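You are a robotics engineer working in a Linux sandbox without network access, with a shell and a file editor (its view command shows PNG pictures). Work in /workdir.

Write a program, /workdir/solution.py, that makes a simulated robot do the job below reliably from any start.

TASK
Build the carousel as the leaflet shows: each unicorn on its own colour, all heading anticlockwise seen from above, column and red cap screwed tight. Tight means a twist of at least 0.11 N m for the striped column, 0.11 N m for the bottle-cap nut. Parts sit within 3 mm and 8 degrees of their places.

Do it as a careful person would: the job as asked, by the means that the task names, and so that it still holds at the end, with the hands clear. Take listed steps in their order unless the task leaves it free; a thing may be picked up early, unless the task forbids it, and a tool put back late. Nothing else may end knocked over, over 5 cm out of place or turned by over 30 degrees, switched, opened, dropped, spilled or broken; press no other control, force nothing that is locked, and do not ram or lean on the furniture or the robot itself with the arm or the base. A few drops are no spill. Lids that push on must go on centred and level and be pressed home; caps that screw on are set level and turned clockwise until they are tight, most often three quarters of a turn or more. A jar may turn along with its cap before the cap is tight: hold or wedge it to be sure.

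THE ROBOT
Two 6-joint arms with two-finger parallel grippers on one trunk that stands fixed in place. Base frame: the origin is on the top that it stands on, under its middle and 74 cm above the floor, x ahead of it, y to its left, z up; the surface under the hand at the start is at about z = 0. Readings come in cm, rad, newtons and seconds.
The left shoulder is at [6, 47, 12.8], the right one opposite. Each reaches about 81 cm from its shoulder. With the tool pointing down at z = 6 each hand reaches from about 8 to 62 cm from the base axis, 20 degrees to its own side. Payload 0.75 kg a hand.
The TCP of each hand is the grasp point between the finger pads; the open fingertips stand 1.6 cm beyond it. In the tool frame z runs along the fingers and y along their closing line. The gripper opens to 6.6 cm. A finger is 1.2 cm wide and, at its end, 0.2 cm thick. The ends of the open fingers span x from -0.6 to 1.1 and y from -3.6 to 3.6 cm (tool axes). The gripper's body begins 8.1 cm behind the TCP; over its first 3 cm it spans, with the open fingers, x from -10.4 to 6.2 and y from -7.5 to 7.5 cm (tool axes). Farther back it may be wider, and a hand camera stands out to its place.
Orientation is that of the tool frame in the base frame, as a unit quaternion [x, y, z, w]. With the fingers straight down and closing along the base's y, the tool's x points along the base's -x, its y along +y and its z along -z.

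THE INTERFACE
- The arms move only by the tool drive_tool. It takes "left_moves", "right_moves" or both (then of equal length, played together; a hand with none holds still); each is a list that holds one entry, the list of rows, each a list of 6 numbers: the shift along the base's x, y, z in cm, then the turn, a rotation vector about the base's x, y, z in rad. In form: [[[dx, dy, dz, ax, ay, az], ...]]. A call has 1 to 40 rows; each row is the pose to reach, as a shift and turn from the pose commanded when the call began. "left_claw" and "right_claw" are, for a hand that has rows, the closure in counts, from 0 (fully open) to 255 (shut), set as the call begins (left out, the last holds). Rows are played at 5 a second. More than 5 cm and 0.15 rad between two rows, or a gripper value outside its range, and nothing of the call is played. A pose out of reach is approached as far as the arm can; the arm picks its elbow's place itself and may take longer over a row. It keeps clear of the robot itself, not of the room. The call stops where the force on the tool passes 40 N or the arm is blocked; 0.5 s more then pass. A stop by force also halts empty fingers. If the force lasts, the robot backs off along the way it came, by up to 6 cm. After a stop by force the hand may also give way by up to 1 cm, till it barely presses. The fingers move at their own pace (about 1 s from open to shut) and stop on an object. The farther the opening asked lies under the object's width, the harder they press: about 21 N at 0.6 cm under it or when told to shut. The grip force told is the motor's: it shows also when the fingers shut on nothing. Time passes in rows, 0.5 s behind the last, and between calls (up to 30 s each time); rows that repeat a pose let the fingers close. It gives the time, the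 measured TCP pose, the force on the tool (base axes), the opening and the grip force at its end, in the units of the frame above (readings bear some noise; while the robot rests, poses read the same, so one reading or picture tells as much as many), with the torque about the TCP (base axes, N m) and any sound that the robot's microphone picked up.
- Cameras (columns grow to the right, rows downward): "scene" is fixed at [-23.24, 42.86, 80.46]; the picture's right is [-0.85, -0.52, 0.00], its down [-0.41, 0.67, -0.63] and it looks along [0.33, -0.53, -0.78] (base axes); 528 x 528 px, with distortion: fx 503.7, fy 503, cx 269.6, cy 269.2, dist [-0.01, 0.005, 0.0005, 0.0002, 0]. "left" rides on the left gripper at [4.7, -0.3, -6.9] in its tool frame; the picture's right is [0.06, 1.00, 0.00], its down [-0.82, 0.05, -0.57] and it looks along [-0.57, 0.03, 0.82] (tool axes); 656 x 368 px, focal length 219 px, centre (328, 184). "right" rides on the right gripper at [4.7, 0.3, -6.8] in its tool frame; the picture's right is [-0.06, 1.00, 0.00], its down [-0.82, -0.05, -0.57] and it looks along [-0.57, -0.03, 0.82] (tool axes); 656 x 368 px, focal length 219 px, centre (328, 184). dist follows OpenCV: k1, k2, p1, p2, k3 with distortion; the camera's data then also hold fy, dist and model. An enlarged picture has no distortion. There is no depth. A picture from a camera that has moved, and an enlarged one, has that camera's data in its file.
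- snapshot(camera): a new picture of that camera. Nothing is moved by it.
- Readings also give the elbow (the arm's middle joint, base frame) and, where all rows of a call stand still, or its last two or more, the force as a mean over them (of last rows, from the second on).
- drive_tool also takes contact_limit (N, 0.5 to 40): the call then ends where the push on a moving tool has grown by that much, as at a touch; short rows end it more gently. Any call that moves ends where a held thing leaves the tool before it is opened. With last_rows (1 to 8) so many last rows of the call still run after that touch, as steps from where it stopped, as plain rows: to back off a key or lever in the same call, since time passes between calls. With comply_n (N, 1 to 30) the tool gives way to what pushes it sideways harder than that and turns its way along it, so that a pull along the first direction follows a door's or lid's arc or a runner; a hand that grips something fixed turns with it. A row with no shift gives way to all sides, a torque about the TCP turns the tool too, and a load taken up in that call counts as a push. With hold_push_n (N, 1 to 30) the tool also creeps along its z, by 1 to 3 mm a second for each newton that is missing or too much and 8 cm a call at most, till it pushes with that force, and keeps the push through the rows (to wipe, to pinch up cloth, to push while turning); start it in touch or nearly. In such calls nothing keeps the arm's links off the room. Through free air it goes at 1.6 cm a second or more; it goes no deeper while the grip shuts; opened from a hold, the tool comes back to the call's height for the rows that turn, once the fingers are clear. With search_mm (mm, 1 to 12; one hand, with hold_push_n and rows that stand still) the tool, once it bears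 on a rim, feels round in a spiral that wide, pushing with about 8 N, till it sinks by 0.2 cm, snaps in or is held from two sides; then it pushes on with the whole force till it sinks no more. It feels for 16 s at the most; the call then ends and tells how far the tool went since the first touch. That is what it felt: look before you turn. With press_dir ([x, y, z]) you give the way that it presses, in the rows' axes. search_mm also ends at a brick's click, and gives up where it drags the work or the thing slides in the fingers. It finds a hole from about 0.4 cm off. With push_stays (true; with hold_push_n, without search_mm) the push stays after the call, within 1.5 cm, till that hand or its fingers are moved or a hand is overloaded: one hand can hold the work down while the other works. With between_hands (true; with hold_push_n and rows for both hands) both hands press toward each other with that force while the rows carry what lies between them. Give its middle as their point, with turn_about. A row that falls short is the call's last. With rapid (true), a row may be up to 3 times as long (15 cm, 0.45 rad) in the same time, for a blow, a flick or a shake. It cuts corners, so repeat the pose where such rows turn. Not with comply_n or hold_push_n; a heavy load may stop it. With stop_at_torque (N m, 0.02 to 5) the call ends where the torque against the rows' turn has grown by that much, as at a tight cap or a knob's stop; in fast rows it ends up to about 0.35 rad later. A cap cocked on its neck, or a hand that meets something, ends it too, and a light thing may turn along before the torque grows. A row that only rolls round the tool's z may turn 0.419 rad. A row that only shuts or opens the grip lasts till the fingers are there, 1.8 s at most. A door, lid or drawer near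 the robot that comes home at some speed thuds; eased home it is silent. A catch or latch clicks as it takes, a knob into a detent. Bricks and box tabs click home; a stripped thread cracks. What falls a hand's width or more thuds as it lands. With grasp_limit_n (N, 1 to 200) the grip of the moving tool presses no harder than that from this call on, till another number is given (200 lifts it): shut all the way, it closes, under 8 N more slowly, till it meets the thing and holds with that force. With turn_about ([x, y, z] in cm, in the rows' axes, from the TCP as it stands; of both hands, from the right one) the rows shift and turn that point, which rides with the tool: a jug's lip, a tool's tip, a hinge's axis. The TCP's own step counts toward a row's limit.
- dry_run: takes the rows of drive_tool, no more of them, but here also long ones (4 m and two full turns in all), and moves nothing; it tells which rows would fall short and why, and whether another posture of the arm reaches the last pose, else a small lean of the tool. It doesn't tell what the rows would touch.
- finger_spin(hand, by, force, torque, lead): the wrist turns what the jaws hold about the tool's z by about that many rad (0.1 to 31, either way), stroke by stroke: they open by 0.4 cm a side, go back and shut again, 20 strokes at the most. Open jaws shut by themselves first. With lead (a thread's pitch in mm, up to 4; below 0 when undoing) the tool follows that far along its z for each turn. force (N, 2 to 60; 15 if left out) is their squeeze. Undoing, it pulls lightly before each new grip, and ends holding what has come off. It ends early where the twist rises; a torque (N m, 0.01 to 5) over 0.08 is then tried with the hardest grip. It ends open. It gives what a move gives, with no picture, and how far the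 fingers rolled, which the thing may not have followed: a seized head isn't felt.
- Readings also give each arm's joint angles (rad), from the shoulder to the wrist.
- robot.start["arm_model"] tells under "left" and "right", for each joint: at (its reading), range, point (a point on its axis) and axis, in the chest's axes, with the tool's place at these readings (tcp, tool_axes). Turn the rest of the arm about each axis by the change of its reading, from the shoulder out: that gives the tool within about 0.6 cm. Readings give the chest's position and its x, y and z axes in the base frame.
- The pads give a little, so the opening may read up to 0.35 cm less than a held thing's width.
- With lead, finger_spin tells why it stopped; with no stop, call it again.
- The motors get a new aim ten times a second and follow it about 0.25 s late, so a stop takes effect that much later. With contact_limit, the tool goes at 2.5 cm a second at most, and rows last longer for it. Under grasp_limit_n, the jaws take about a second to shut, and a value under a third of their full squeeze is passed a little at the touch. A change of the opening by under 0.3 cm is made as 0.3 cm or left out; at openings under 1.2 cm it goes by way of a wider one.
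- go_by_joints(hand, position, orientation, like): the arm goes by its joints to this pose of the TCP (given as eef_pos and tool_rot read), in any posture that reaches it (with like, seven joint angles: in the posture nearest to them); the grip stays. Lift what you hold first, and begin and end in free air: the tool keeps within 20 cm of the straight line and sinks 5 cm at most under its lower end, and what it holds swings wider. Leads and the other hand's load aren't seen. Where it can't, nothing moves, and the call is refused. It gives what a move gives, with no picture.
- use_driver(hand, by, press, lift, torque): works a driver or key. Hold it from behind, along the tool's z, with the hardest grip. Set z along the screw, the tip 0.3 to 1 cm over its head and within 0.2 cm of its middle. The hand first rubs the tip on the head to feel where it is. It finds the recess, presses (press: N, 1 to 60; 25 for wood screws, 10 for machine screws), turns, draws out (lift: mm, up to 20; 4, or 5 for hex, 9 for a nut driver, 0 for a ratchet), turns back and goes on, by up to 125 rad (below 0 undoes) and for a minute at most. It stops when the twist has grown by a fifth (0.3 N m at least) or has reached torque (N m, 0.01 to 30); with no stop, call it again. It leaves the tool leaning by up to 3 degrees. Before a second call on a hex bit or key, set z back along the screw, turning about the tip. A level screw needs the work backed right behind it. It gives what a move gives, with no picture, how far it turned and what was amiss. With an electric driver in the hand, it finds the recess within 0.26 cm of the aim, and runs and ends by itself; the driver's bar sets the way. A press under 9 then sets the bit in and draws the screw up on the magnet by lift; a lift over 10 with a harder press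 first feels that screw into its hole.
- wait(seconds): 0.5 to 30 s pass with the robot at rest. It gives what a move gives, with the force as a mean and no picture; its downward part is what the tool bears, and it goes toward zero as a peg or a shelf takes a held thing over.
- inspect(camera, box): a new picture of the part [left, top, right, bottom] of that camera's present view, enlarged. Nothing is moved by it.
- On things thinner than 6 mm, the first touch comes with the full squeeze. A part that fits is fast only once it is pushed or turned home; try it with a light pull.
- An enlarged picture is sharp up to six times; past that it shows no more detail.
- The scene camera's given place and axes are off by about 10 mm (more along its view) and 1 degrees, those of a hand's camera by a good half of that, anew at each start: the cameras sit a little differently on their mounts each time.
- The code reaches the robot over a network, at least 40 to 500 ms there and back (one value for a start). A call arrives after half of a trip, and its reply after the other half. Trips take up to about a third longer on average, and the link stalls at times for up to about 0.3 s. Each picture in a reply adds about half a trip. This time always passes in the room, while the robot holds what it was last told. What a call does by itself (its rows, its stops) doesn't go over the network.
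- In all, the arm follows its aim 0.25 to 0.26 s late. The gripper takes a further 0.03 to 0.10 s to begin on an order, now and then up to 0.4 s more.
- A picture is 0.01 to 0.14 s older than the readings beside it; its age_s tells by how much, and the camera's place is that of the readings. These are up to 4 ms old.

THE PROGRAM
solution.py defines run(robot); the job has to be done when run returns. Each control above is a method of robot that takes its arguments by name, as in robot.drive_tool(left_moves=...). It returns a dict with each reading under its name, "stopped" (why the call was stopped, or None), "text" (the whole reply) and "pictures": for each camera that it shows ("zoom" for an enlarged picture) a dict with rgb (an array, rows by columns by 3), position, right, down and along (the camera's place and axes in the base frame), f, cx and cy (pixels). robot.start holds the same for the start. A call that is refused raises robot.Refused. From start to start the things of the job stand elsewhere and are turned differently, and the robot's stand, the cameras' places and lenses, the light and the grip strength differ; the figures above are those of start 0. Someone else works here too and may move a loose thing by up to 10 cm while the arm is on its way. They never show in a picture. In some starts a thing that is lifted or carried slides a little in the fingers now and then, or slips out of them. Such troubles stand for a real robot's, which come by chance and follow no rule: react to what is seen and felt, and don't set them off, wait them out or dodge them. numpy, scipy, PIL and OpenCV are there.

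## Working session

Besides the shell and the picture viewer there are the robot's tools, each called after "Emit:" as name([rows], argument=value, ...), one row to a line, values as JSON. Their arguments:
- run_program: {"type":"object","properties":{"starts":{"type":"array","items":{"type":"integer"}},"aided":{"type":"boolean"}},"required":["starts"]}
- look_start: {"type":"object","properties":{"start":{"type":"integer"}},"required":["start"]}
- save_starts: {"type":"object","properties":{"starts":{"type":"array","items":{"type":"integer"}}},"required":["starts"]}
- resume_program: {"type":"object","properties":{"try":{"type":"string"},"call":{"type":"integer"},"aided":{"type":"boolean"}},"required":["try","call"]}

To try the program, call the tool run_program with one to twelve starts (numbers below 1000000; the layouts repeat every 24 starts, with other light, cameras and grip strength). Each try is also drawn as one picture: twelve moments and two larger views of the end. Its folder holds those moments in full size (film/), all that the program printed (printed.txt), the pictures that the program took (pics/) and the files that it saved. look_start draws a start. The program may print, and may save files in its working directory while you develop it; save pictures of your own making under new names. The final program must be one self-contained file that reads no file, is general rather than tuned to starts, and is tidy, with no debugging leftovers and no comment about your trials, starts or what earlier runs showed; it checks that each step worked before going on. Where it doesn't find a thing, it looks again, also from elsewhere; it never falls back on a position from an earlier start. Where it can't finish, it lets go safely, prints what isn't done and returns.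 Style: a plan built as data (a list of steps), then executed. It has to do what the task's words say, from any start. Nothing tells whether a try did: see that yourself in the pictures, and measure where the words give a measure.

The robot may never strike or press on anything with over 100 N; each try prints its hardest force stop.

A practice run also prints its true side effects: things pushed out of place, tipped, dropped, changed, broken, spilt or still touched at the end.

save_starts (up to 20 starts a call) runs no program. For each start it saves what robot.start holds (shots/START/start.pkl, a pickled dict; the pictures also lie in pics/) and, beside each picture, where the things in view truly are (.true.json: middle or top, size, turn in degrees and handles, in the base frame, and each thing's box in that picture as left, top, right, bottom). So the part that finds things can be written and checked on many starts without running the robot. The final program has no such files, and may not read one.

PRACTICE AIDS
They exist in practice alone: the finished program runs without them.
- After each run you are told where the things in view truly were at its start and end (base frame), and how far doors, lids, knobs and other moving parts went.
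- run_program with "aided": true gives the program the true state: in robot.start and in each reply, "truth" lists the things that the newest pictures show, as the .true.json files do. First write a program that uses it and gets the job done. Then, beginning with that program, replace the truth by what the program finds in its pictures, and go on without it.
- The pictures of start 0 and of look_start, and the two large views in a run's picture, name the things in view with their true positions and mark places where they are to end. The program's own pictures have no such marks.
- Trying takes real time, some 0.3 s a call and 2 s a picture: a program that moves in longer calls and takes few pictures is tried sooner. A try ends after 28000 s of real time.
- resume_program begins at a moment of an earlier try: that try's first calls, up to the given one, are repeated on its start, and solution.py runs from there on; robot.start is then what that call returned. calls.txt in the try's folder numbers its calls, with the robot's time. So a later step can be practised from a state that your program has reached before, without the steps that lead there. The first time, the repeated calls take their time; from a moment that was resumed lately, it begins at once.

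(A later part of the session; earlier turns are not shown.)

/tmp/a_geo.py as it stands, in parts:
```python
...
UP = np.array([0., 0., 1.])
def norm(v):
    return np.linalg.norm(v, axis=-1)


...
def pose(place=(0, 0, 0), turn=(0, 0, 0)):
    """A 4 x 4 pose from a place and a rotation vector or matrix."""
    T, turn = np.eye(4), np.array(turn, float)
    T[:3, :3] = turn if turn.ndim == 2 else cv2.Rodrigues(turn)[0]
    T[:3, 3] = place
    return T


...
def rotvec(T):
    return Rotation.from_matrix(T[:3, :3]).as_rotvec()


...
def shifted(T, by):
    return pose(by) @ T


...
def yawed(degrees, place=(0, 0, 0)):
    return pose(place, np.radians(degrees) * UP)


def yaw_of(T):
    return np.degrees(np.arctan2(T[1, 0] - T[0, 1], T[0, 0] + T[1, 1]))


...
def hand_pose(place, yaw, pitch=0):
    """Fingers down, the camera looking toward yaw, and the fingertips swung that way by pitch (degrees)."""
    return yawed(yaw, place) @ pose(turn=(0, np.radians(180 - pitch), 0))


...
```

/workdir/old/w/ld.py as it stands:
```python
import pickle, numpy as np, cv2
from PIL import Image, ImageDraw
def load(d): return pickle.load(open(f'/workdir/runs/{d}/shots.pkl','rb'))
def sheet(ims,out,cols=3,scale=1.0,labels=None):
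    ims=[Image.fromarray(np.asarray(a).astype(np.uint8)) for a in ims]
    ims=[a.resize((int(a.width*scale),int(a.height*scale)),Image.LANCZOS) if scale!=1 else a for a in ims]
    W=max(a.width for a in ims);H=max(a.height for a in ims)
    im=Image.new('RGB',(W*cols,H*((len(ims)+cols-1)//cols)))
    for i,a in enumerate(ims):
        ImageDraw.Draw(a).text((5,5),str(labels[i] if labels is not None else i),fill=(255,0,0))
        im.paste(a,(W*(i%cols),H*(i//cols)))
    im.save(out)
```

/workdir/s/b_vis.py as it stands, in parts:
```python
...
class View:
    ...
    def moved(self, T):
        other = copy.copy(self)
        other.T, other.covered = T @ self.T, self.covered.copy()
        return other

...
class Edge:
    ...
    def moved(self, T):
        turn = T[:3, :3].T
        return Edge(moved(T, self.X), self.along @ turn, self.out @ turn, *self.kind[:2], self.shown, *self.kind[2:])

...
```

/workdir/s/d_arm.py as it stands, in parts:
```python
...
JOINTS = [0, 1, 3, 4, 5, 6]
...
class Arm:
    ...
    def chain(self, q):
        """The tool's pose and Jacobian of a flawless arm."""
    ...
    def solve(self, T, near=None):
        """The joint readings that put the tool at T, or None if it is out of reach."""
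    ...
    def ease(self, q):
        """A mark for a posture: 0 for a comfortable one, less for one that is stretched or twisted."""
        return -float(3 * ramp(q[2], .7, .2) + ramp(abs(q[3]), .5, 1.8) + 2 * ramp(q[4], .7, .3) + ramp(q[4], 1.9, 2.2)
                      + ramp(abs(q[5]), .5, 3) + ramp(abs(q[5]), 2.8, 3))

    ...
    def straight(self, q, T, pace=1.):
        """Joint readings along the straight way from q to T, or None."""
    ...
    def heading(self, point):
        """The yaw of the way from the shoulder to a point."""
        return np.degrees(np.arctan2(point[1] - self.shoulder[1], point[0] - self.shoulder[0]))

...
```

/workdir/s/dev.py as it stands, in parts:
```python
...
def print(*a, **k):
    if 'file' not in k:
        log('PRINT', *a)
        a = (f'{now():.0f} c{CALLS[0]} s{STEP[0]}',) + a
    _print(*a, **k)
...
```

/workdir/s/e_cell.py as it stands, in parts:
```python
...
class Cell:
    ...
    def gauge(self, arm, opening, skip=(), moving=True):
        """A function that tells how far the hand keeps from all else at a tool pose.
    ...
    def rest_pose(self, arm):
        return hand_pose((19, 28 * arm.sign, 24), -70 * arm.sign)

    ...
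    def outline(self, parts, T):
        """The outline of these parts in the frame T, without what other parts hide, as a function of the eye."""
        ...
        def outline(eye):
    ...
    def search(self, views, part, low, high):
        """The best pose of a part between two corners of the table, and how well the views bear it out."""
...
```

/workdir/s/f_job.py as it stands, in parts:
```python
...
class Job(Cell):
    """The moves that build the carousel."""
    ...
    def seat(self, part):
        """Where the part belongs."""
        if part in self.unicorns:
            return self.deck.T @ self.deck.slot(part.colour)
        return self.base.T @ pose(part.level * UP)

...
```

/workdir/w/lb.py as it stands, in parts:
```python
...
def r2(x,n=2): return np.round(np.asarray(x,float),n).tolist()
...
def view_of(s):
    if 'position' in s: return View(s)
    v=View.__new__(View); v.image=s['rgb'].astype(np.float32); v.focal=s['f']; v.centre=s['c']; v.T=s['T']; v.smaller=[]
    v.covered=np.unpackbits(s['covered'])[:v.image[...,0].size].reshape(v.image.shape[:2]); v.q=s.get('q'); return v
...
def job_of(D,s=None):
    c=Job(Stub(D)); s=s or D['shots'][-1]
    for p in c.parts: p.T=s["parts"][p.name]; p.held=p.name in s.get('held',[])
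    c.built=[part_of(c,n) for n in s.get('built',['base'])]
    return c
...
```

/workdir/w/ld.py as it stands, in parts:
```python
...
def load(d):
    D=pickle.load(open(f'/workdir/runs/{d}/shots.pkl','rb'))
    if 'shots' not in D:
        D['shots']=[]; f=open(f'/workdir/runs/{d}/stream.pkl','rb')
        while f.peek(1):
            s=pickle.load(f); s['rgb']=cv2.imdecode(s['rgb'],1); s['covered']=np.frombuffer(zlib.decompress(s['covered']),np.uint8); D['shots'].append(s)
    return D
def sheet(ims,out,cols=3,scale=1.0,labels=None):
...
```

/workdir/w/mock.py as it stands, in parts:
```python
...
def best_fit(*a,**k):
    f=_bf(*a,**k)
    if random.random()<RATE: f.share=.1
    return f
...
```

```bash
cd /workdir; sed -n 651,688p solution.py; cat w/ld.py; echo ----; cat w/fake.py; echo ----; head -c 2500 w/mock.py; ls w/mock
```

```text
def paint_scores(views, part, places):
    """How much the pictures look like the part at each of its turns and each of these places, from 0 to 1."""
    total, count = np.zeros((2, len(part.turns), len(places)))
    for view in views:
        spread = int(round(.2 * view.focal / max(view.T[2, 3], 12)))
        maps = [view.paint(paint, spread * (paint[0] != '!')) for _, paint, _ in part.spots]
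        for k, turn in enumerate(part.turns):
            score, shown = np.ones(len(places)), []
            for (points, _, expected), likes in zip(part.spots, maps):
                uv = view.project(places[:, None] + moved(yawed(turn), points))
                sees = view.sees(uv)
                score *= np.minimum((likes[view.pixels(uv)] * sees).sum(1) / sees.sum(1).clip(1) / expected, 1.05)
                shown.append(sees.mean(1))
            weight = (np.min(shown, axis=0) > .3) * np.mean(shown, axis=0) ** 2
            total[k] += score * weight
            count[k] += weight
    return total / (count + .4)


def candidates(views, part, low, high, others=(), most=3):
    """The likeliest upright poses of a part between two corners and clear of other parts, best first, with scores."""
    step = np.clip(part.size / 14, .3, 1.)
    places = np.stack(np.meshgrid(*[np.arange(a, b + .01, step) for a, b in zip(low, high)]), -1).reshape(-1, 3)
    points, paint, _ = part.spots[0]
    if not part.broad:
        middle = places + points.mean(0) * UP
        places = places[sum(view.paint(paint, 6)[view.pixels(view.project(middle))] for view in views) > .3]
    for other in others:
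        places = places[other.distance(moved(inv(other.T), places + .3 * UP)) > .8]
    if not len(places):
        return []
    scores, found = paint_scores(views, part, places), []
    while len(found) < most and scores.max() > .08:
        turn, k = np.unravel_index(scores.argmax(), scores.shape)
        found.append((scores[turn, k], yawed(part.turns[turn], places[k])))
        scores[:, norm(places - places[k]) < part.size / 2] = 0
    return found

import pickle, numpy as np, cv2
from PIL import Image, ImageDraw
import zlib
def load(d):
    D=pickle.load(open(f'/workdir/runs/{d}/shots.pkl','rb'))
    if 'shots' not in D:
        D['shots']=[]; f=open(f'/workdir/runs/{d}/stream.pkl','rb')
        while f.peek(1):
            s=pickle.load(f); s['rgb']=cv2.imdecode(s['rgb'],1); s['covered']=np.frombuffer(zlib.decompress(s['covered']),np.uint8); D['shots'].append(s)
    return D
def sheet(ims,out,cols=3,scale=1.0,labels=None):
    ims=[Image.fromarray(np.asarray(a).astype(np.uint8)) for a in ims]
    ims=[a.resize((int(a.width*scale),int(a.height*scale)),Image.LANCZOS) if scale!=1 else a for a in ims]
    W=max(a.width for a in ims);H=max(a.height for a in ims)
    im=Image.new('RGB',(W*cols,H*((len(ims)+cols-1)//cols)))
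    for i,a in enumerate(ims):
        ImageDraw.Draw(a).text((5,5),str(labels[i] if labels is not None else i),fill=(255,0,0))
        im.paste(a,(W*(i%cols),H*(i//cols)))
    im.save(out)
----
"""kinematic stand-in for the robot, to catch coding errors offline"""
exec(open('lb.py').read())
class Fake:
    class Refused(Exception): pass
    def __init__(s,k):
        s.start=pickle.load(open(f'/workdir/shots/{k}/start.pkl','rb'))
        s.rd=dict(s.start); s.arms={h:Arm(s,s.rd,h) for h in ('left','right')}; s.n=0
    def reply(s,**k):
        return dict({a:b for a,b in s.rd.items() if a!='pictures'},stopped=None,text='',**k)
    def drive_tool(s,**k):
        s.n+=1
        for h,a in s.arms.items():
            if h+'_claw' in k: s.rd[h+'_opening']=6.6*(1-k[h+'_claw']/255)
            if h+'_moves' in k:
                q=a.q; T0=a.chain(q)[0]; last=T0
                for r in k[h+'_moves'][0]:
                    T=pose(T0[:3,3]+r[:3],pose(turn=r[3:])[:3,:3]@T0[:3,:3]); g=gap_to(last,T); assert norm(g[:3])<5 and norm(g[3:])<.15,g
                    last=T; q2=a.solve(T,q); q=q if q2 is None else q2
                j=np.array(s.rd[h+'_joint angles']); j[JOINTS]=q; s.rd[h+'_joint angles']=j.tolist(); s.rd[h+'_eef_pos']=a.chain(q)[0][:3,3].tolist()
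                s.rd['time']+=.2*len(k[h+'_moves'][0])+.7
        return s.reply()
    def pic(s,camera):
        a=s.arms[camera]; T=a.chain(a.q)[0]@a.lens.T
        return dict(s.start['pictures'][camera],position=T[:3,3],right=T[:3,0],down=T[:3,1],along=T[:3,2])
    def snapshot(s,camera): return s.reply(pictures={camera:s.pic(camera)})
    def inspect(s,camera,box): return s.reply(pictures={'zoom':s.pic(camera)})
----
"""logic test: ideal robot, ideal sight"""
import os,sys,pickle,glob,json,random
k=int(sys.argv[1]); RATE=float(sys.argv[2]) if len(sys.argv)>2 else 0
os.makedirs(f'/workdir/w/mock/{k}',exist_ok=True); os.chdir(f'/workdir/w/mock/{k}')
for f in sorted(glob.glob('/workdir/s/[a-z]_*.py')): exec(compile(open(f).read(),f,'exec'))
random.seed(k)
L={}
for f in glob.glob(f'/workdir/shots/{k}/**/*.true.json',recursive=True):
    D=json.load(open(f))
    for x in (D if isinstance(D,list) else D.get('things',D)): L[x['name']]=x
TN={'spacer':'spacer','cap':'nut','deck':'carousel deck','canopy':'striped canopy','column':'column','base':'carousel base'}
def true_pose(part):
    t=[x for n,x in L.items() if (TN.get(part.name) or part.colour+' carousel') in n]
    if not t: print('layout incomplete',part.name); os._exit(0)
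    t=t[0]; return yawed(t['yaw']-90*(part.name=='deck'),np.array(t['centre'])-[0,0,t['size'][2]/2])
class Mock:
    class Refused(Exception): pass
    def __init__(s):
        s.start=pickle.load(open(f'/workdir/shots/{k}/start.pkl','rb')); s.r={a:b for a,b in s.start.items() if a not in('pictures','truth')}
        s.arms={h:Arm(s,s.r,h) for h in('left','right')}; s.cmd={h:a.q for h,a in s.arms.items()}; s.turned=0
        for a in s.arms.values(): a.limits=np.array(s.start['arm_model'][a.side]['range'])[JOINTS]
    def rest(s,h):
        a=s.arms[h]; q=s.cmd[h]+a.droop(s.cmd[h])[0]; j=np.zeros(7); j[JOINTS]=q; T=a.chain(q)[0]
        s.r[h+'_joint angles']=j.tolist(); s.r[h+'_eef_pos']=T[:3,3].tolist()
        M=np.eye(4)
        for i in range(2):
            p,R=moved(M,a.pivots[i]),cv2.Rodrigues(M[:3,:3]@a.axes[i]*(q[i]-a.zero[i]))[0]; M=pose(p-R@p,R)@M
        s.r[h+'_elbow']=moved(M,a.pivots[2]).tolist()
    def reply(s,dt,**m):
        s.r['time']+=dt; return dict(dict(s.r,stopped=None,text='',pictures={}),**m)
    def go_by_joints(s,hand,position,orientation,like):
        a=s.arms[hand]; q=a.solve(pose(position,Rotation.from_quat(orientation).as_matrix()),np.array(like)[JOINTS]); s.cmd[hand]=s.cmd[hand] if q is None else q; s.rest(hand); return s.reply(1)
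    def drive_tool(s,stop_at_torque=None,**k):
        h='left' if 'left_moves' in k else 'right'; a=s.arms[h]; rows=np.array(k[h+'_moves'][0]); T0=P=a.chain(s.cmd[h])[0]; stop=None
        Ts=[pose(T0[:3,3]+r[:3],pose(turn=r[3:])[:3,:3]@T0[:3,:3]) for r in rows]
        for A,B in zip([T0]+Ts,Ts):
            g=gap_to(A,B); roll=abs(unit(g[3:])@A[:3,2])>.999
            if norm(g[:3])>5 or 0
1
10
11
12
13
14
15
16
17
18
19
2
20
21
22
23
3
4
5
6
7
8
9
```

```bash
cd /workdir/w; cat lb.py; cat > reach.py <<'E'
import sys,pickle,glob
for f in sorted(glob.glob('/workdir/s/[a-z]_*.py')): exec(compile(open(f).read(),f,'exec'))
class R:
    class Refused(Exception): pass
    start=pickle.load(open('/workdir/shots/0/start.pkl','rb'))
c=Job(R())
for a in c.arms:
    q=a.solve(c.rest_pose(a)); j=np.zeros(7); j[JOINTS]=q
    a.readings[a.side+'_joint angles']=j.tolist(); a.readings[a.side+'_eef_pos']=a.chain(q)[0][:3,3].tolist()
c.built=list(c.parts)
def build(x,y,yaw):
    c.base.T=yawed(yaw,(x,y,0))
    for p in (c.spacer,c.deck,c.column,c.canopy,c.cap,*c.unicorns): p.T=c.seat(p)
if __name__=='__main__':
  for x,y in ((16,0),(16,4),(18,-5),(21,0)):
    out=[]
    for az in range(0,360,15):
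        build(x,y,az); part=c.unicorns[0]; best=(-9,'--')
        for arm in c.arms:
            room=c.gauge(arm,0,[part])
            for yaw in range(70,151,10):
              for pitch in (45,55,65,75):
                prod=hand_pose((3.2,0,5.6),yaw,pitch)@pose((-.4,0,-.4))
                Ts=[part.T@shifted(prod,(d,0,0)) for d in (.7,-.6)]; Ts.append(Ts[0]@pose((0,0,-4)))
                gap=min(map(room,Ts))
                if gap>.5 and all(arm.solve(T) is not None for T in Ts):
                    q=arm.solve(Ts[0]); best=max(best,(arm.ease(q)+min(gap,1.5),f'{arm.side[0]}{yaw}/{pitch}/{gap:.1f}/{q[2]:.1f}'))
        out.append(f'{az}:{best[1]}')
    print((x,y),' '.join(out))
E
time python reach.py
```

```text
import os,sys,pickle,glob
os.chdir('/workdir/w')
for f in sorted(glob.glob('/workdir/s/[a-z]_*.py')): exec(compile(open(f).read(),f,'exec'))
from ld import load,sheet
def r2(x,n=2): return np.round(np.asarray(x,float),n).tolist()
def show(T): return f'{r2(T[:3,3])} yaw {yaw_of(T):.1f} tilt {r2(np.degrees(T[:2,2]),1)}'
def view_of(s):
    if 'position' in s: return View(s)
    v=View.__new__(View); v.image=s['rgb'].astype(np.float32); v.focal=s['f']; v.centre=s['c']; v.T=s['T']; v.smaller=[]
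    v.covered=np.unpackbits(s['covered'])[:v.image[...,0].size].reshape(v.image.shape[:2]); v.q=s.get('q'); return v
def truth(L,name):
    if isinstance(L,dict): L=L['start']['truth']
    return [x for x in L if name in x['name']][0]
def draw(view,outline,T,k=1,mask=False,reach=3):
    im=view.image.copy()
    if mask: im[view.covered>0]=im[view.covered>0]*.6+[0,0,80]
    im=cv2.resize(im.clip(0,255).astype(np.uint8),None,fx=k,fy=k,interpolation=cv2.INTER_CUBIC)
    if outline is None: return im
    E=outline(view.eye(T))
    dot=lambda u,c,r:cv2.circle(im,tuple(np.round(((u+.5)*k-.5)*16).astype(int)),r,c,-1,cv2.LINE_AA,4)
    for e in E:
        for u in view.project(moved(T,e.X[e.shown])):
            if np.abs(u).max()<5000: dot(u,(255,0,0),14)
    for u in find_edges(view,E,T,reach)[0][1]: dot(u,(0,255,0),10)
    return im
class Stub:
    def __init__(s,D,k=0):
        s.start=dict(D['start'],pictures=pickle.load(open(f'/workdir/shots/{k}/start.pkl','rb'))['pictures'])
def cell_of(D):
    c=Cell(Stub(D))
    for a in c.arms:
        sh=[s for s in D['shots'] if s['side']==a.side]
        if sh: a.lens.T=sh[-1]['lens']; a.flaws=sh[-1]['flaws']
    return c
def load2(d): return pickle.load(open(f'/workdir/runs/{d}/shots2.pkl','rb'))
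TN={'spacer':'spacer','cap':'nut','deck':'carousel deck','canopy':'striped canopy','column':'column','base':'carousel base'}
def true_pose(D,part):
    t=truth(D,TN.get(part.name) or part.colour+' carousel'); c=np.array(t['centre']); h=t['size'][2]
    return yawed(t['yaw']-90*(part.name=='deck'),c-[0,0,h/2]),t
def job_of(D,s=None):
    c=Job(Stub(D)); s=s or D['shots'][-1]
    for p in c.parts: p.T=s["parts"][p.name]; p.held=p.name in s.get('held',[])
    c.built=[part_of(c,n) for n in s.get('built',['base'])]
    return c
def part_of(c,name): return [p for p in c.parts if p.name.startswith(name)][0]
def overlay(D,i,names,mask=True,k=1,reach=.6):
    """fits each named part alone and draws it"""
    s=D['shots'][i]; c=job_of(D,s); v=view_of(s); E=[]; txt=str(i)
    for n in names:
        p=part_of(c,n); o=c.outline([p],p.T); f=Fit([v],o,p.T,(.5,p.slack),reach); txt+=f' {n} {f.share:.2f} {f.support:.0f}'
        E+=[e.moved(f.T) for e in o(v.eye(f.T))]
    return draw(v,lambda e:E,pose(),k,mask),txt
(16, 0) 0:-- 15:l140/75/0.8/2.2 30:l110/65/0.6/2.0 45:l110/75/1.0/2.3 60:l90/75/0.8/2.3 75:-- 90:l140/75/0.8/2.3 105:l120/75/1.0/2.3 120:-- 135:-- 150:-- 165:-- 180:-- 195:r120/65/0.6/2.3 210:r100/75/0.9/2.3 225:r80/75/0.5/2.3 240:r150/75/0.5/2.3 255:r130/75/0.9/2.3 270:r110/75/1.0/2.3 285:r110/65/0.5/2.0 300:r80/75/0.5/2.1 315:-- 330:-- 345:--
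(16, 4) 0:-- 15:l140/75/0.8/2.3 30:l110/65/0.6/2.1 45:l110/75/1.0/2.4 60:l90/75/0.8/2.4 75:l80/75/0.5/2.5 90:l140/75/0.8/2.4 105:l140/75/0.8/2.2 120:l120/75/0.9/2.2 135:l90/75/0.8/2.3 150:-- 165:-- 180:-- 195:-- 210:-- 225:-- 240:r150/75/0.5/2.1 255:r130/75/0.9/2.1 270:r120/65/0.6/2.0 285:r110/65/0.5/1.8 300:r80/75/0.5/2.0 315:-- 330:-- 345:--
(18, -5) 0:-- 15:l140/75/0.6/2.0 30:l120/65/0.6/1.9 45:l110/75/1.0/2.1 60:l90/75/0.8/2.1 75:l80/75/0.5/2.2 90:-- 105:-- 120:-- 135:-- 150:-- 165:r140/75/0.8/2.3 180:r120/75/1.0/2.3 195:r90/75/0.8/2.2 210:r90/75/0.8/2.4 225:r80/75/0.5/2.5 240:r140/75/0.8/2.5 255:r120/75/1.0/2.5 270:r120/65/0.6/2.2 285:r90/75/0.7/2.3 300:r80/75/0.5/2.2 315:-- 330:-- 345:--
(21, 0) 0:-- 15:l150/75/0.5/2.2 30:l130/75/0.5/2.2 45:l110/65/0.6/2.1 60:l100/75/0.9/2.3 75:l80/75/0.5/2.3 90:l150/75/0.5/2.2 105:l130/75/0.9/2.2 120:l110/75/1.0/2.2 135:-- 150:-- 165:-- 180:r130/75/0.9/2.3 195:r110/75/1.0/2.3 210:r90/75/0.8/2.2 225:-- 240:r140/75/0.8/2.2 255:r120/65/0.6/2.2 270:r110/65/0.5/2.1 285:-- 300:-- 315:-- 330:-- 345:--
real	0m7.296s
user	0m7.308s
sys	0m0.080s
```

```bash
cd /workdir/w; python - <<'E'
exec(open('ld.py').read())
D=load('088_start180')
S=[s for s in D['shots'] if s['tag']=='views_of'][-4:]
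sheet([s['rgb'] for s in S],'/tmp/a180.png',cols=2)
print([ (s['side'],s['call']) for s in S], list(D['states']))
E
```

```text
[('left', 543), ('left', 545), ('right', 548), ('right', 550)] [0, 52, 72, 99, 134, 155, 230, 263, 291, 322, 355, 387, 391, 417, 444, 540, 541]
```

View /tmp/a180.png

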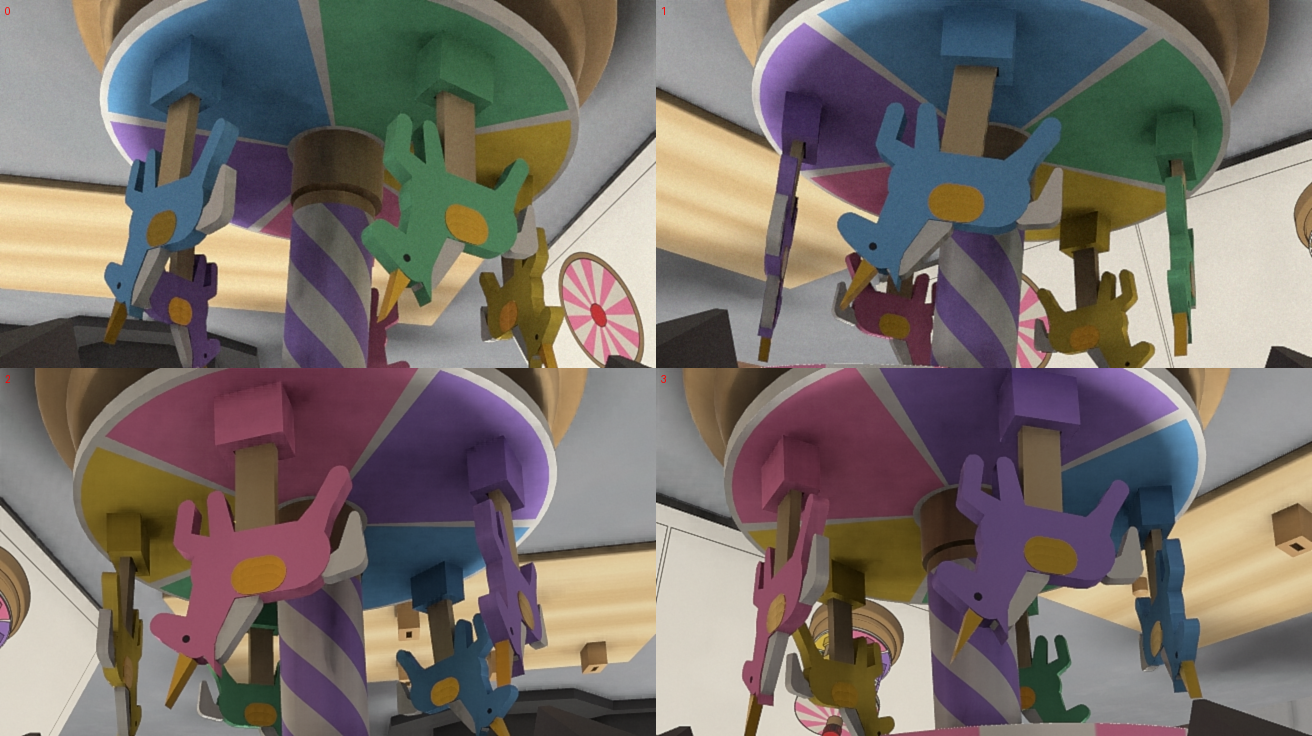

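```bash
cd /workdir/w; cat > reach2.py <<'E'
from reach import *
from collections import Counter
import itertools
res={}
opts=list(itertools.product(range(70,151,20),(45,60,75,85),(0,180),(5.4,6.),(.4,.8)))
cases=[(x,y,az) for x,y in ((16,0),(16,4),(18,-5),(21,0)) for az in range(0,360,15)]
for x,y,az in cases:
    build(x,y,az); part=c.unicorns[0]
    for arm in c.arms:
        room=c.gauge(arm,0,[part])
        for o in opts:
            yaw,pitch,roll,h,d=o
            prod=hand_pose((2.43+.25+.44*(1.6-d),0,h),yaw,pitch)@yawed(roll)@pose((-.4,0,-d))
            Ts=[part.T@shifted(prod,(e,0,0)) for e in (.5,-.5)]; Ts.append(Ts[0]@pose((0,0,-3)))
            gap=room(Ts[0])
            if gap>.5: gap=min(gap,*map(room,Ts[1:]))
            if gap>.5 and all(arm.solve(T) is not None for T in Ts):
                q=arm.solve(Ts[0]); res.setdefault((x,y,az),[]).append((arm.ease(q)+min(gap,1.5),o,arm.side,gap,q))
pickle.dump(res,open('/tmp/reach.pkl','wb'))
for name,f in dict(all=lambda o:1,roll0=lambda o:o[2]==0,roll180=lambda o:o[2]==180,r0d8=lambda o:o[2]==0 and o[4]==.8,r0d8h6=lambda o:o[2]==0 and o[4]==.8 and o[3]==6,d8h6=lambda o:o[4]==.8 and o[3]==6,d8h54=lambda o:o[4]==.8 and o[3]==5.4).items():
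    print(name,sum(any(f(r[1]) for r in v) for v in res.values())/len(cases))
for x,y in ((16,0),(16,4),(18,-5),(21,0)):
    print((x,y),' '.join(f'{az}:'+('--' if (x,y,az) not in res else (lambda r:f"{r[2][0]}{'/'.join(map(str,r[1]))}/{r[3]:.1f}")(max(res[x,y,az],key=lambda r:r[0]))) for az in range(0,360,15)))
E
time python reach2.py
```

```text
all 0.6145833333333334
roll0 0.5729166666666666
roll180 0.5
r0d8 0.5520833333333334
r0d8h6 0.4270833333333333
d8h6 0.46875
d8h54 0.59375
(16, 0) 0:l150/75/0/5.4/0.4/0.5 15:l130/60/180/5.4/0.8/0.6 30:l110/60/180/5.4/0.4/0.7 45:l110/75/180/6.0/0.8/0.8 60:l90/75/180/6.0/0.8/0.8 75:l70/85/0/5.4/0.8/1.0 90:l130/60/180/5.4/0.8/0.6 105:l110/60/180/5.4/0.8/0.7 120:-- 135:-- 150:-- 165:-- 180:-- 195:r130/60/180/5.4/0.8/0.6 210:r110/60/180/5.4/0.8/0.7 225:-- 240:r150/75/180/6.0/0.8/0.6 255:r130/75/180/6.0/0.8/0.8 270:r130/60/180/5.4/0.8/0.6 285:r110/60/180/5.4/0.8/0.6 300:-- 315:r70/75/0/5.4/0.8/0.6 330:-- 345:--
(16, 4) 0:l150/75/0/5.4/0.4/0.5 15:l130/60/180/5.4/0.8/0.6 30:l110/60/180/5.4/0.4/0.7 45:l110/75/180/6.0/0.8/0.8 60:l90/75/180/6.0/0.8/0.8 75:l70/85/0/5.4/0.8/1.0 90:l150/75/180/6.0/0.8/0.6 105:l130/75/180/6.0/0.8/0.8 120:l110/75/180/6.0/0.8/0.8 135:l90/75/180/6.0/0.8/0.8 150:-- 165:-- 180:-- 195:-- 210:-- 225:-- 240:r150/75/180/6.0/0.8/0.6 255:r130/75/180/6.0/0.8/0.8 270:r130/60/180/5.4/0.8/0.6 285:r110/60/180/5.4/0.8/0.6 300:-- 315:r70/75/0/5.4/0.8/0.6 330:-- 345:--
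(18, -5) 0:-- 15:-- 30:l130/75/180/6.0/0.8/0.8 45:l110/60/180/5.4/0.8/0.7 60:l90/75/180/6.0/0.8/0.8 75:l70/75/0/5.4/0.8/0.6 90:l130/60/180/5.4/0.8/0.6 105:-- 120:-- 135:-- 150:-- 165:r150/75/180/6.0/0.8/0.6 180:r110/60/180/5.4/0.4/0.7 195:r90/75/180/6.0/0.8/0.8 210:r90/75/180/6.0/0.8/0.8 225:r70/85/0/5.4/0.8/1.2 240:r150/75/180/6.0/0.8/0.6 255:r130/75/180/6.0/0.8/0.8 270:r110/60/180/5.4/0.8/0.7 285:r90/75/180/6.0/0.8/0.8 300:-- 315:-- 330:-- 345:--
(21, 0) 0:-- 15:l150/75/0/5.4/0.4/0.5 30:l130/60/180/5.4/0.8/0.6 45:l110/60/180/5.4/0.8/0.7 60:l110/60/180/5.4/0.8/0.7 75:l70/75/0/5.4/0.8/0.6 90:l150/75/180/6.0/0.8/0.6 105:l130/75/180/6.0/0.8/0.8 120:l110/75/180/6.0/0.8/0.8 135:-- 150:-- 165:-- 180:r130/75/180/6.0/0.8/0.8 195:r110/60/180/5.4/0.8/0.7 210:r90/75/180/6.0/0.8/0.8 225:r70/75/0/5.4/0.8/0.6 240:r150/75/180/6.0/0.8/0.5 255:r130/60/180/5.4/0.8/0.6 270:r110/60/180/5.4/0.8/0.6 285:-- 300:-- 315:-- 330:-- 345:--
real	0m18.227s
user	0m18.314s
sys	0m0.076s
```

```bash
cd /workdir/w; cat > au1.py <<'E'
exec(open('lb.py').read())
import time
for k in range(178,190):
    D=load(f'088_start{k}'); n0=max(D['states']); S=[s for s in D['shots'] if s['call']>n0]
    c=job_of(D,S[0]); out=[]; views=[]; t=time.process_time(); home=c.deck.T
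    for s in S:
        v=view_of(s); arm=c.arms[s['side']=='right']
        turn=arm.sign*((np.degrees(np.arctan2(v.T[1,2],v.T[0,2]))-arm.heading(home[:3,3])+180)%360-180)
        sh,sc,T=c.search([v],c.deck,home[:2,3]-3,home[:2,3]+3)
        out.append(f"{s['side'][0]}{turn:.0f}:{sh:.2f}/{sc:.2f}/"+('-' if T is None else f'{yaw_of(T):.0f}'))
        if sh>.5: views.append(v.moved(inv(T)))
    t1=time.process_time()-t; res=[]
    for p in c.unicorns:
        p.T=c.seat(p)
    for p in c.unicorns:
        slot=c.deck.slot(p.colour)
        starts=[slot@pose(turn=(a,f,0)) for f in (0,.07) for a in (0,-.08,.08)]
        fit=best_fit(views,c.outline([p],p.T),starts,(.06,(.06,.06,.02)),.3,.85)
        L=inv(slot)@fit.T; m=moved(L,3.55*UP)-3.55*UP
        res.append(f'{p.colour[:2]} {fit.share:.2f} {r2(np.degrees(rotvec(L))[:2],1)} {norm(m)*10:.1f}')
    print(k,' '.join(out),f'cpu {t1:.1f} {time.process_time()-t-t1:.1f}\n    ',' | '.join(res),flush=True)
E
python au1.py; sed -n '/def drive_tool/,$p' mock.py | cut -c1-220
```

```text
178 l-13:0.73/0.30/-127 l27:0.71/0.28/-127 r-13:0.70/0.25/-127 r27:0.75/0.13/-127 cpu 1.0 3.4
     pi 0.88 [0.3, 0.1] 0.3 | ye 0.83 [-0.1, -0.1] 0.3 | gr 0.74 [4.7, 0.0] 2.5 | bl 0.89 [0.1, 0.1] 0.4 | pu 0.82 [-4.9, -0.0] 2.4
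179 l-13:0.66/0.12/-145 l27:0.62/0.17/-144 r-13:0.67/0.13/-146 r28:0.66/0.10/-146 cpu 1.1 5.8
     pi 0.79 [-0.0, 4.8] 2.4 | ye 0.82 [-4.7, -0.2] 2.4 | gr 0.84 [-0.1, -0.1] 0.4 | bl 0.78 [-0.2, 0.1] 0.5 | pu 0.77 [0.0, 4.7] 2.5
180 l-13:0.72/0.17/-79 l27:0.72/0.13/-79 r-13:0.67/0.18/-80 r28:0.66/0.10/-80 cpu 0.9 3.3
     pi 0.86 [4.6, 0.0] 2.5 | ye 0.88 [4.6, 4.1] 3.2 | gr 0.80 [4.8, 0.1] 2.5 | bl 0.86 [-0.1, 4.7] 2.5 | pu 0.75 [4.6, 4.7] 3.5
181 l-53:0.75/0.34/-138 l-13:0.69/0.21/-138 l27:0.67/0.34/-138 r-52:0.73/0.26/-139 r-13:0.68/0.19/-139 r27:0.73/0.18/-139 cpu 2.0 8.6
     pi 0.81 [4.7, 0.1] 2.5 | ye 0.81 [-4.8, -0.1] 2.4 | gr 0.83 [4.6, -0.0] 2.5 | bl 0.82 [0.0, -0.0] 0.3 | pu 0.74 [-0.0, -0.0] 0.4
182 l-13:0.65/0.11/180 l27:0.00/0.00/- r-13:0.67/0.20/177 r28:0.66/0.13/177 cpu 0.8 2.5
     pi 0.82 [-4.7, -0.1] 2.4 | ye 0.86 [0.5, -0.5] 0.8 | gr 0.87 [-0.1, -0.0] 0.5 | bl 0.80 [-0.2, 0.2] 0.3 | pu 0.79 [-0.2, -0.0] 0.4
183 l-53:0.76/0.19/118 l-13:0.72/0.21/119 l27:0.71/0.13/118 r-53:0.70/0.22/118 r-13:0.70/0.13/118 r27:0.70/0.27/118 cpu 1.4 6.9
     pi 0.81 [-4.8, -0.1] 2.4 | ye 0.70 [4.7, 0.0] 2.5 | gr 0.85 [-0.0, 0.1] 0.4 | bl 0.81 [4.6, -0.0] 2.5 | pu 0.82 [0.0, 0.1] 0.3
184 l-52:0.69/0.54/-70 l-12:0.66/0.13/-70 l28:0.66/0.22/-69 r-53:0.73/0.18/-69 r-13:0.00/0.00/- r27:0.67/0.10/-69 cpu 1.3 4.6
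     pi 0.83 [4.7, 0.1] 2.5 | ye 0.87 [-0.1, 0.0] 0.4 | gr 0.87 [0.0, -0.0] 0.5 | bl 0.81 [4.6, 0.1] 2.5 | pu 0.83 [0.1, 0.0] 0.4
185 l-13:0.75/0.32/-133 l27:0.68/0.27/-133 r-14:0.73/0.18/-134 r27:0.72/0.21/-134 cpu 0.9 5.0
     pi 0.84 [4.8, 0.0] 2.5 | ye 0.67 [4.0, -0.2] 2.5 | gr 0.71 [0.1, -0.0] 0.5 | bl 0.82 [-4.5, 0.0] 2.4 | pu 0.83 [0.1, 4.5] 2.4
186 l-13:0.75/0.11/78 l27:0.66/0.08/78 r-54:0.68/0.20/78 r-14:0.70/0.14/78 r26:0.73/0.12/78 cpu 1.6 3.9
     pi 0.78 [4.7, 0.0] 2.5 | ye 0.76 [4.7, 0.0] 2.5 | gr 0.85 [4.8, 0.0] 2.5 | bl 0.86 [-4.7, -0.1] 2.4 | pu 0.81 [4.7, -0.1] 2.5
187 l-13:0.71/0.13/148 l27:0.70/0.17/148 r-53:0.70/0.44/148 r-13:0.69/0.20/148 r27:0.72/0.13/148 cpu 1.3 1.9
     pi 0.87 [-4.8, -0.0] 2.5 | ye 0.85 [-4.6, 0.1] 2.4 | gr 0.87 [4.7, -0.0] 2.5 | bl 0.84 [4.7, -0.0] 2.5 | pu 0.89 [-4.5, 0.0] 2.4
188 l-13:0.72/0.28/-26 l27:0.77/0.15/-26 r-13:0.75/0.16/-27 r27:0.69/0.16/-27 cpu 1.1 2.7
     pi 0.82 [-0.1, 0.0] 0.4 | ye 0.86 [4.8, 0.0] 2.5 | gr 0.86 [-4.7, -0.1] 2.4 | bl 0.86 [-0.1, 0.1] 0.6 | pu 0.83 [4.7, -0.0] 2.4
189 l-53:0.77/0.40/73 l-13:0.00/0.00/- l27:0.71/0.10/74 r-52:0.71/0.22/74 r-12:0.72/0.10/74 r28:0.00/0.00/- cpu 1.7 4.2
     pi 0.85 [4.7, 0.1] 2.5 | ye 0.77 [4.6, -0.0] 2.6 | gr 0.79 [4.7, 0.0] 2.5 | bl 0.81 [4.6, 0.1] 2.5 | pu 0.82 [-0.1, 0.0] 0.5
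    def drive_tool(s,stop_at_torque=None,**k):
        h='left' if 'left_moves' in k else 'right'; a=s.arms[h]; rows=np.array(k[h+'_moves'][0]); T0=P=a.chain(s.cmd[h])[0]; stop=None
        Ts=[pose(T0[:3,3]+r[:3],pose(turn=r[3:])[:3,:3]@T0[:3,:3]) for r in rows]
        for A,B in zip([T0]+Ts,Ts):
            g=gap_to(A,B); roll=abs(unit(g[3:])@A[:3,2])>.999
            if norm(g[:3])>5 or norm(g[3:])>(.419 if roll else .15): raise s.Refused(f'row too long {g}')
        if stop_at_torque:
            s.turned+=1
            if s.turned%2==0: Ts=Ts[:len(Ts)//2]; stop='torque'
        for T in Ts:
            q=a.solve(T,s.cmd[h])
            if q is None: print('row out of reach',r2(s.cmd[h]),[f.name for f in traceback.extract_stack()[-9:-4]]); continue
            s.cmd[h]=q
        s.rest(h)
        if h+'_claw' in k:
            o=6.6*(1-k[h+'_claw']/255); tool=a.tool
            near=[p for p in CELL[0].parts if p.T is not None and p.distance(moved(inv(p.T),moved(tool,[[.3,0,1]])))[0]<.3]
            s.r[h+'_opening']=round(max([o]+[p.width-.1 for p in near]),2)
        s.r[h+'_wrist_torque']=(-.25*a.tool[:3,2]).tolist()
        return s.reply(len(Ts)*.2+.8,stopped=stop)
    def dry_run(s,**k): return dict(text='every row is in reach',stopped=None)
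    def snapshot(s,camera,box=None):
        a=s.arms[camera]; T=a.tool@a.lens.T
        p=dict(rgb=np.full((368,656,3),100,np.uint8),f=219,cx=328,cy=184,position=T[:3,3],right=T[:3,0],down=T[:3,1],along=T[:3,2])
        return s.reply(.5,pictures={camera:p,'zoom':p})
    inspect=snapshot
class Fit:
    def __init__(s,views,outline,guess,slack,reach=.6):
        for v in views: outline(v.eye(guess))
        s.T,s.share,s.support,s.sought,s.merit,s.spread=guess,.9,100,110,90,np.zeros(6)+.01
_bf=best_fit
def best_fit(*a,**k):
    f=_bf(*a,**k)
    if random.random()<RATE: f.share=.1
    return f
def _search(self,views,part,low,high):
    T=part.T if part.T is not None else true_pose(part)
    return (.8,.8,T) if (T[:2,3]>low).all() and (T[:2,3]<high).all() else (0,0,None)
Cell.search=_search
def _fb(self,view):
    f=Fit([],None,true_pose(self.base),None); return f
Cell.find_base=_fb
Arm.find_mount=lambda s:1.
if os.path.exists('/workdir/w/mock_more.py'): exec(open('/workdir/w/mock_more.py').read())
exec(compile(open('/workdir/s/dev.py').read(),'/workdir/s/dev.py','exec'))
def save(r): pass
run(Mock())
```

```bash
cd /workdir/w; cat > reach3.py <<'E'
from reach import *
import itertools
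def stops(part,prod,turn):
    end=c.deck.T@yawed(-turn)@inv(c.deck.T)@part.T; back=pose((0,0,-2))
    a=part.T@shifted(prod,(.6,0,0)); b=end@shifted(prod,(-.7,0,0)); d=end@shifted(prod,(.3,0,0))
    return [a@back@back,a@back,a,b,d,d@back@back]
sets=dict(A=[(y,p,r,5.4) for y in range(70,151,10) for p in (60,70,80) for r in (0,180)],
          B=[(y,p,0,5.4) for y in range(70,151,10) for p in (70,78,86)])
for name,opts in sets.items():
  for turn in (0,30):
    n=0;tot=0
    for x,y in ((16,0),(16,4),(18,-5),(21,0),(21,-5),(15,-3)):
        s=''
        for az in range(0,360,8):
            build(x,y,az); part=c.unicorns[0]; ok='.'
            for arm in c.arms:
                near,far=c.gauge(arm,0,[part]),c.gauge(arm,0,c.unicorns)
                for yaw,pitch,roll,h in opts:
                    Ts=stops(part,hand_pose((3.05,0,h),yaw,pitch)@yawed(roll)@pose((-.4,0,-.8)),turn)
                    if near(Ts[2])>.5 and min(map(far,Ts))>.5:
                        q=arm.solve(Ts[0])
                        for T in Ts[1:]:
                            q=None if q is None else (arm.straight(q,T) or [None])[-1]
                        if q is not None: ok=arm.side[0]; break
            s+=ok
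        cover=''.join('x' if any(s[(i+9*k)%45]!='.' for k in range(5)) else '.' for i in range(9))
        print(name,turn,(x,y),s,cover,flush=True)
E
time python reach3.py
```

```text
A 0 (16, 0) llllllllllllllll........rrrrrrrrrrrrrrrr..... xxxxxxxxx
A 0 (16, 4) llllllllllllllllllll.......rr.rrrrrrrrrr..... xxxxxxxxx
A 0 (18, -5) .llllllllllll.......rrrrrrrrrrrrrrrrrrr...... xxxxxxxxx
A 0 (21, 0) ..lllllllllllllll......rrrrrrrrrrrrr......... xxxxxxxxx
A 0 (21, -5) ..lllllllllll......rrrrrrrrrrrrrrrrrrr....... xxxxxxxxx
A 0 (15, -3) llllllllllll........rrrrrrrrrrrrrrrrrrrrr.... xxxxxxxxx
A 30 (16, 0) .......ll...........................r........ x......xx
A 30 (16, 4) .......ll...........................r........ x......xx
A 30 (18, -5) ............................................. .........
A 30 (21, 0) ............................................. .........
A 30 (21, -5) ..........................rr................. x.......x
A 30 (15, -3) .....llll.........................rrr........ x....xxxx
B 0 (16, 0) .lllllllllllllll.........rrrrrrrrrrrrrrr..... xxxxxxxxx
B 0 (16, 4) .llllllllllllllllll...........rrrrrrrrrr..... xxxxxxxxx
B 0 (18, -5) .llllllllll.........rrrrrrrrrrrrrrrrrrr...... xxxxxxxxx
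B 0 (21, 0) ...llllllllllllll......rrrrrrrrrrrrr......... xxxxxxxxx
B 0 (21, -5) ...lllllllll.......rrrrrrrrrrrrrrrrrr........ xxxxxxxxx
B 0 (15, -3) .llllllllll.........rrrrrrrrrrrrrrrrrrrr..... xxxxxxxxx
B 30 (16, 0) ............................................. .........
B 30 (16, 4) ............................................. .........
B 30 (18, -5) ............................................. .........
B 30 (21, 0) ............................................. .........
B 30 (21, -5) ............................................. .........
B 30 (15, -3) ............................................. .........
real	1m26.516s
user	1m26.609s
sys	0m0.048s
```

```bash
cd /workdir/w; cat > reach3.py <<'E'
from reach import *
import itertools
def stops(part,prod,turn):
    end=c.deck.T@yawed(-turn)@inv(c.deck.T)@part.T; back=pose((0,0,-2))
    a=part.T@shifted(prod,(.6,0,0)); b,d=(shifted(a,moved(end,(3+x,0,5.4))-moved(part.T,(3.6,0,5.4))) for x in (-.7,.3))
    return [a@back@back,a@back,a,b,d,d@back@back]
sets=dict(A=[(y,p,r,5.4) for y in range(70,151,10) for p in (60,70,80) for r in (0,180)],
          B=[(y,p,0,5.4) for y in range(70,151,10) for p in (70,78,86)])
for name,opts in sets.items():
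  for turn in (30,):
    n=0;tot=0
    for x,y in ((16,0),(16,4),(18,-5),(21,0),(21,-5),(15,-3)):
        s=''
        for az in range(0,360,8):
            build(x,y,az-turn); part=c.unicorns[0]; fars=[c.gauge(arm,0,[part]) for arm in c.arms]
            build(x,y,az); ok='.'
            for arm,far in zip(c.arms,fars):
                near=c.gauge(arm,0,[part])
                for yaw,pitch,roll,h in opts:
                    Ts=stops(part,hand_pose((3.05,0,h),yaw,pitch)@yawed(roll)@pose((-.4,0,-.8)),turn)
                    if min(map(near,Ts[2::-1]))>.5 and min(map(far,Ts[3:]))>.5:
                        q=arm.solve(Ts[0])
                        for T in Ts[1:]:
                            q=None if q is None else (arm.straight(q,T) or [None])[-1]
                        if q is not None: ok=arm.side[0]; break
            s+=ok
        cover=''.join('x' if any(s[(i+9*k)%45]!='.' for k in range(5)) else '.' for i in range(9))
        print(name,turn,(x,y),s,cover,flush=True)
E
time python reach3.py
```

```text
A 30 (16, 0) ....lllllll..................rr..rrrrrrr..... xxxxxxxxx
A 30 (16, 4) ....llllllll.lllllll.............rrrrrrr..... xxxxxxxxx
A 30 (18, -5) .....llllll.............rrrrrr..rrrrrrr...... xxx..xxxx
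A 30 (21, 0) ......llllll..ll...........rrr..r..r......... xxx..xxxx
A 30 (21, -5) .......lllll..........rrrrrrrr..rrrrr........ xxx.xxxxx
A 30 (15, -3) ...llllllll............rrrrrrrr..rrrrrrrr.... xxxxxxxxx
B 30 (16, 0) ...l.llllll..................r....rrrrrr..... xxxx.xxxx
B 30 (16, 4) ...llllllll.lllllll...............rrrrr...... xxxxxxxxx
B 30 (18, -5) ......lllll.............rrrrrr.rrrrrrr....... xxx.xxxxx
B 30 (21, 0) .......llll....l...........rrr............... xxx...xxx
B 30 (21, -5) .......llll...........rrrrrrr....rrrr........ xx..xxxxx
B 30 (15, -3) ...llllllll............rrrrrrr...rrrrrrr..... xxxxxxxxx
real	0m45.815s
user	0m45.906s
sys	0m0.052s
```

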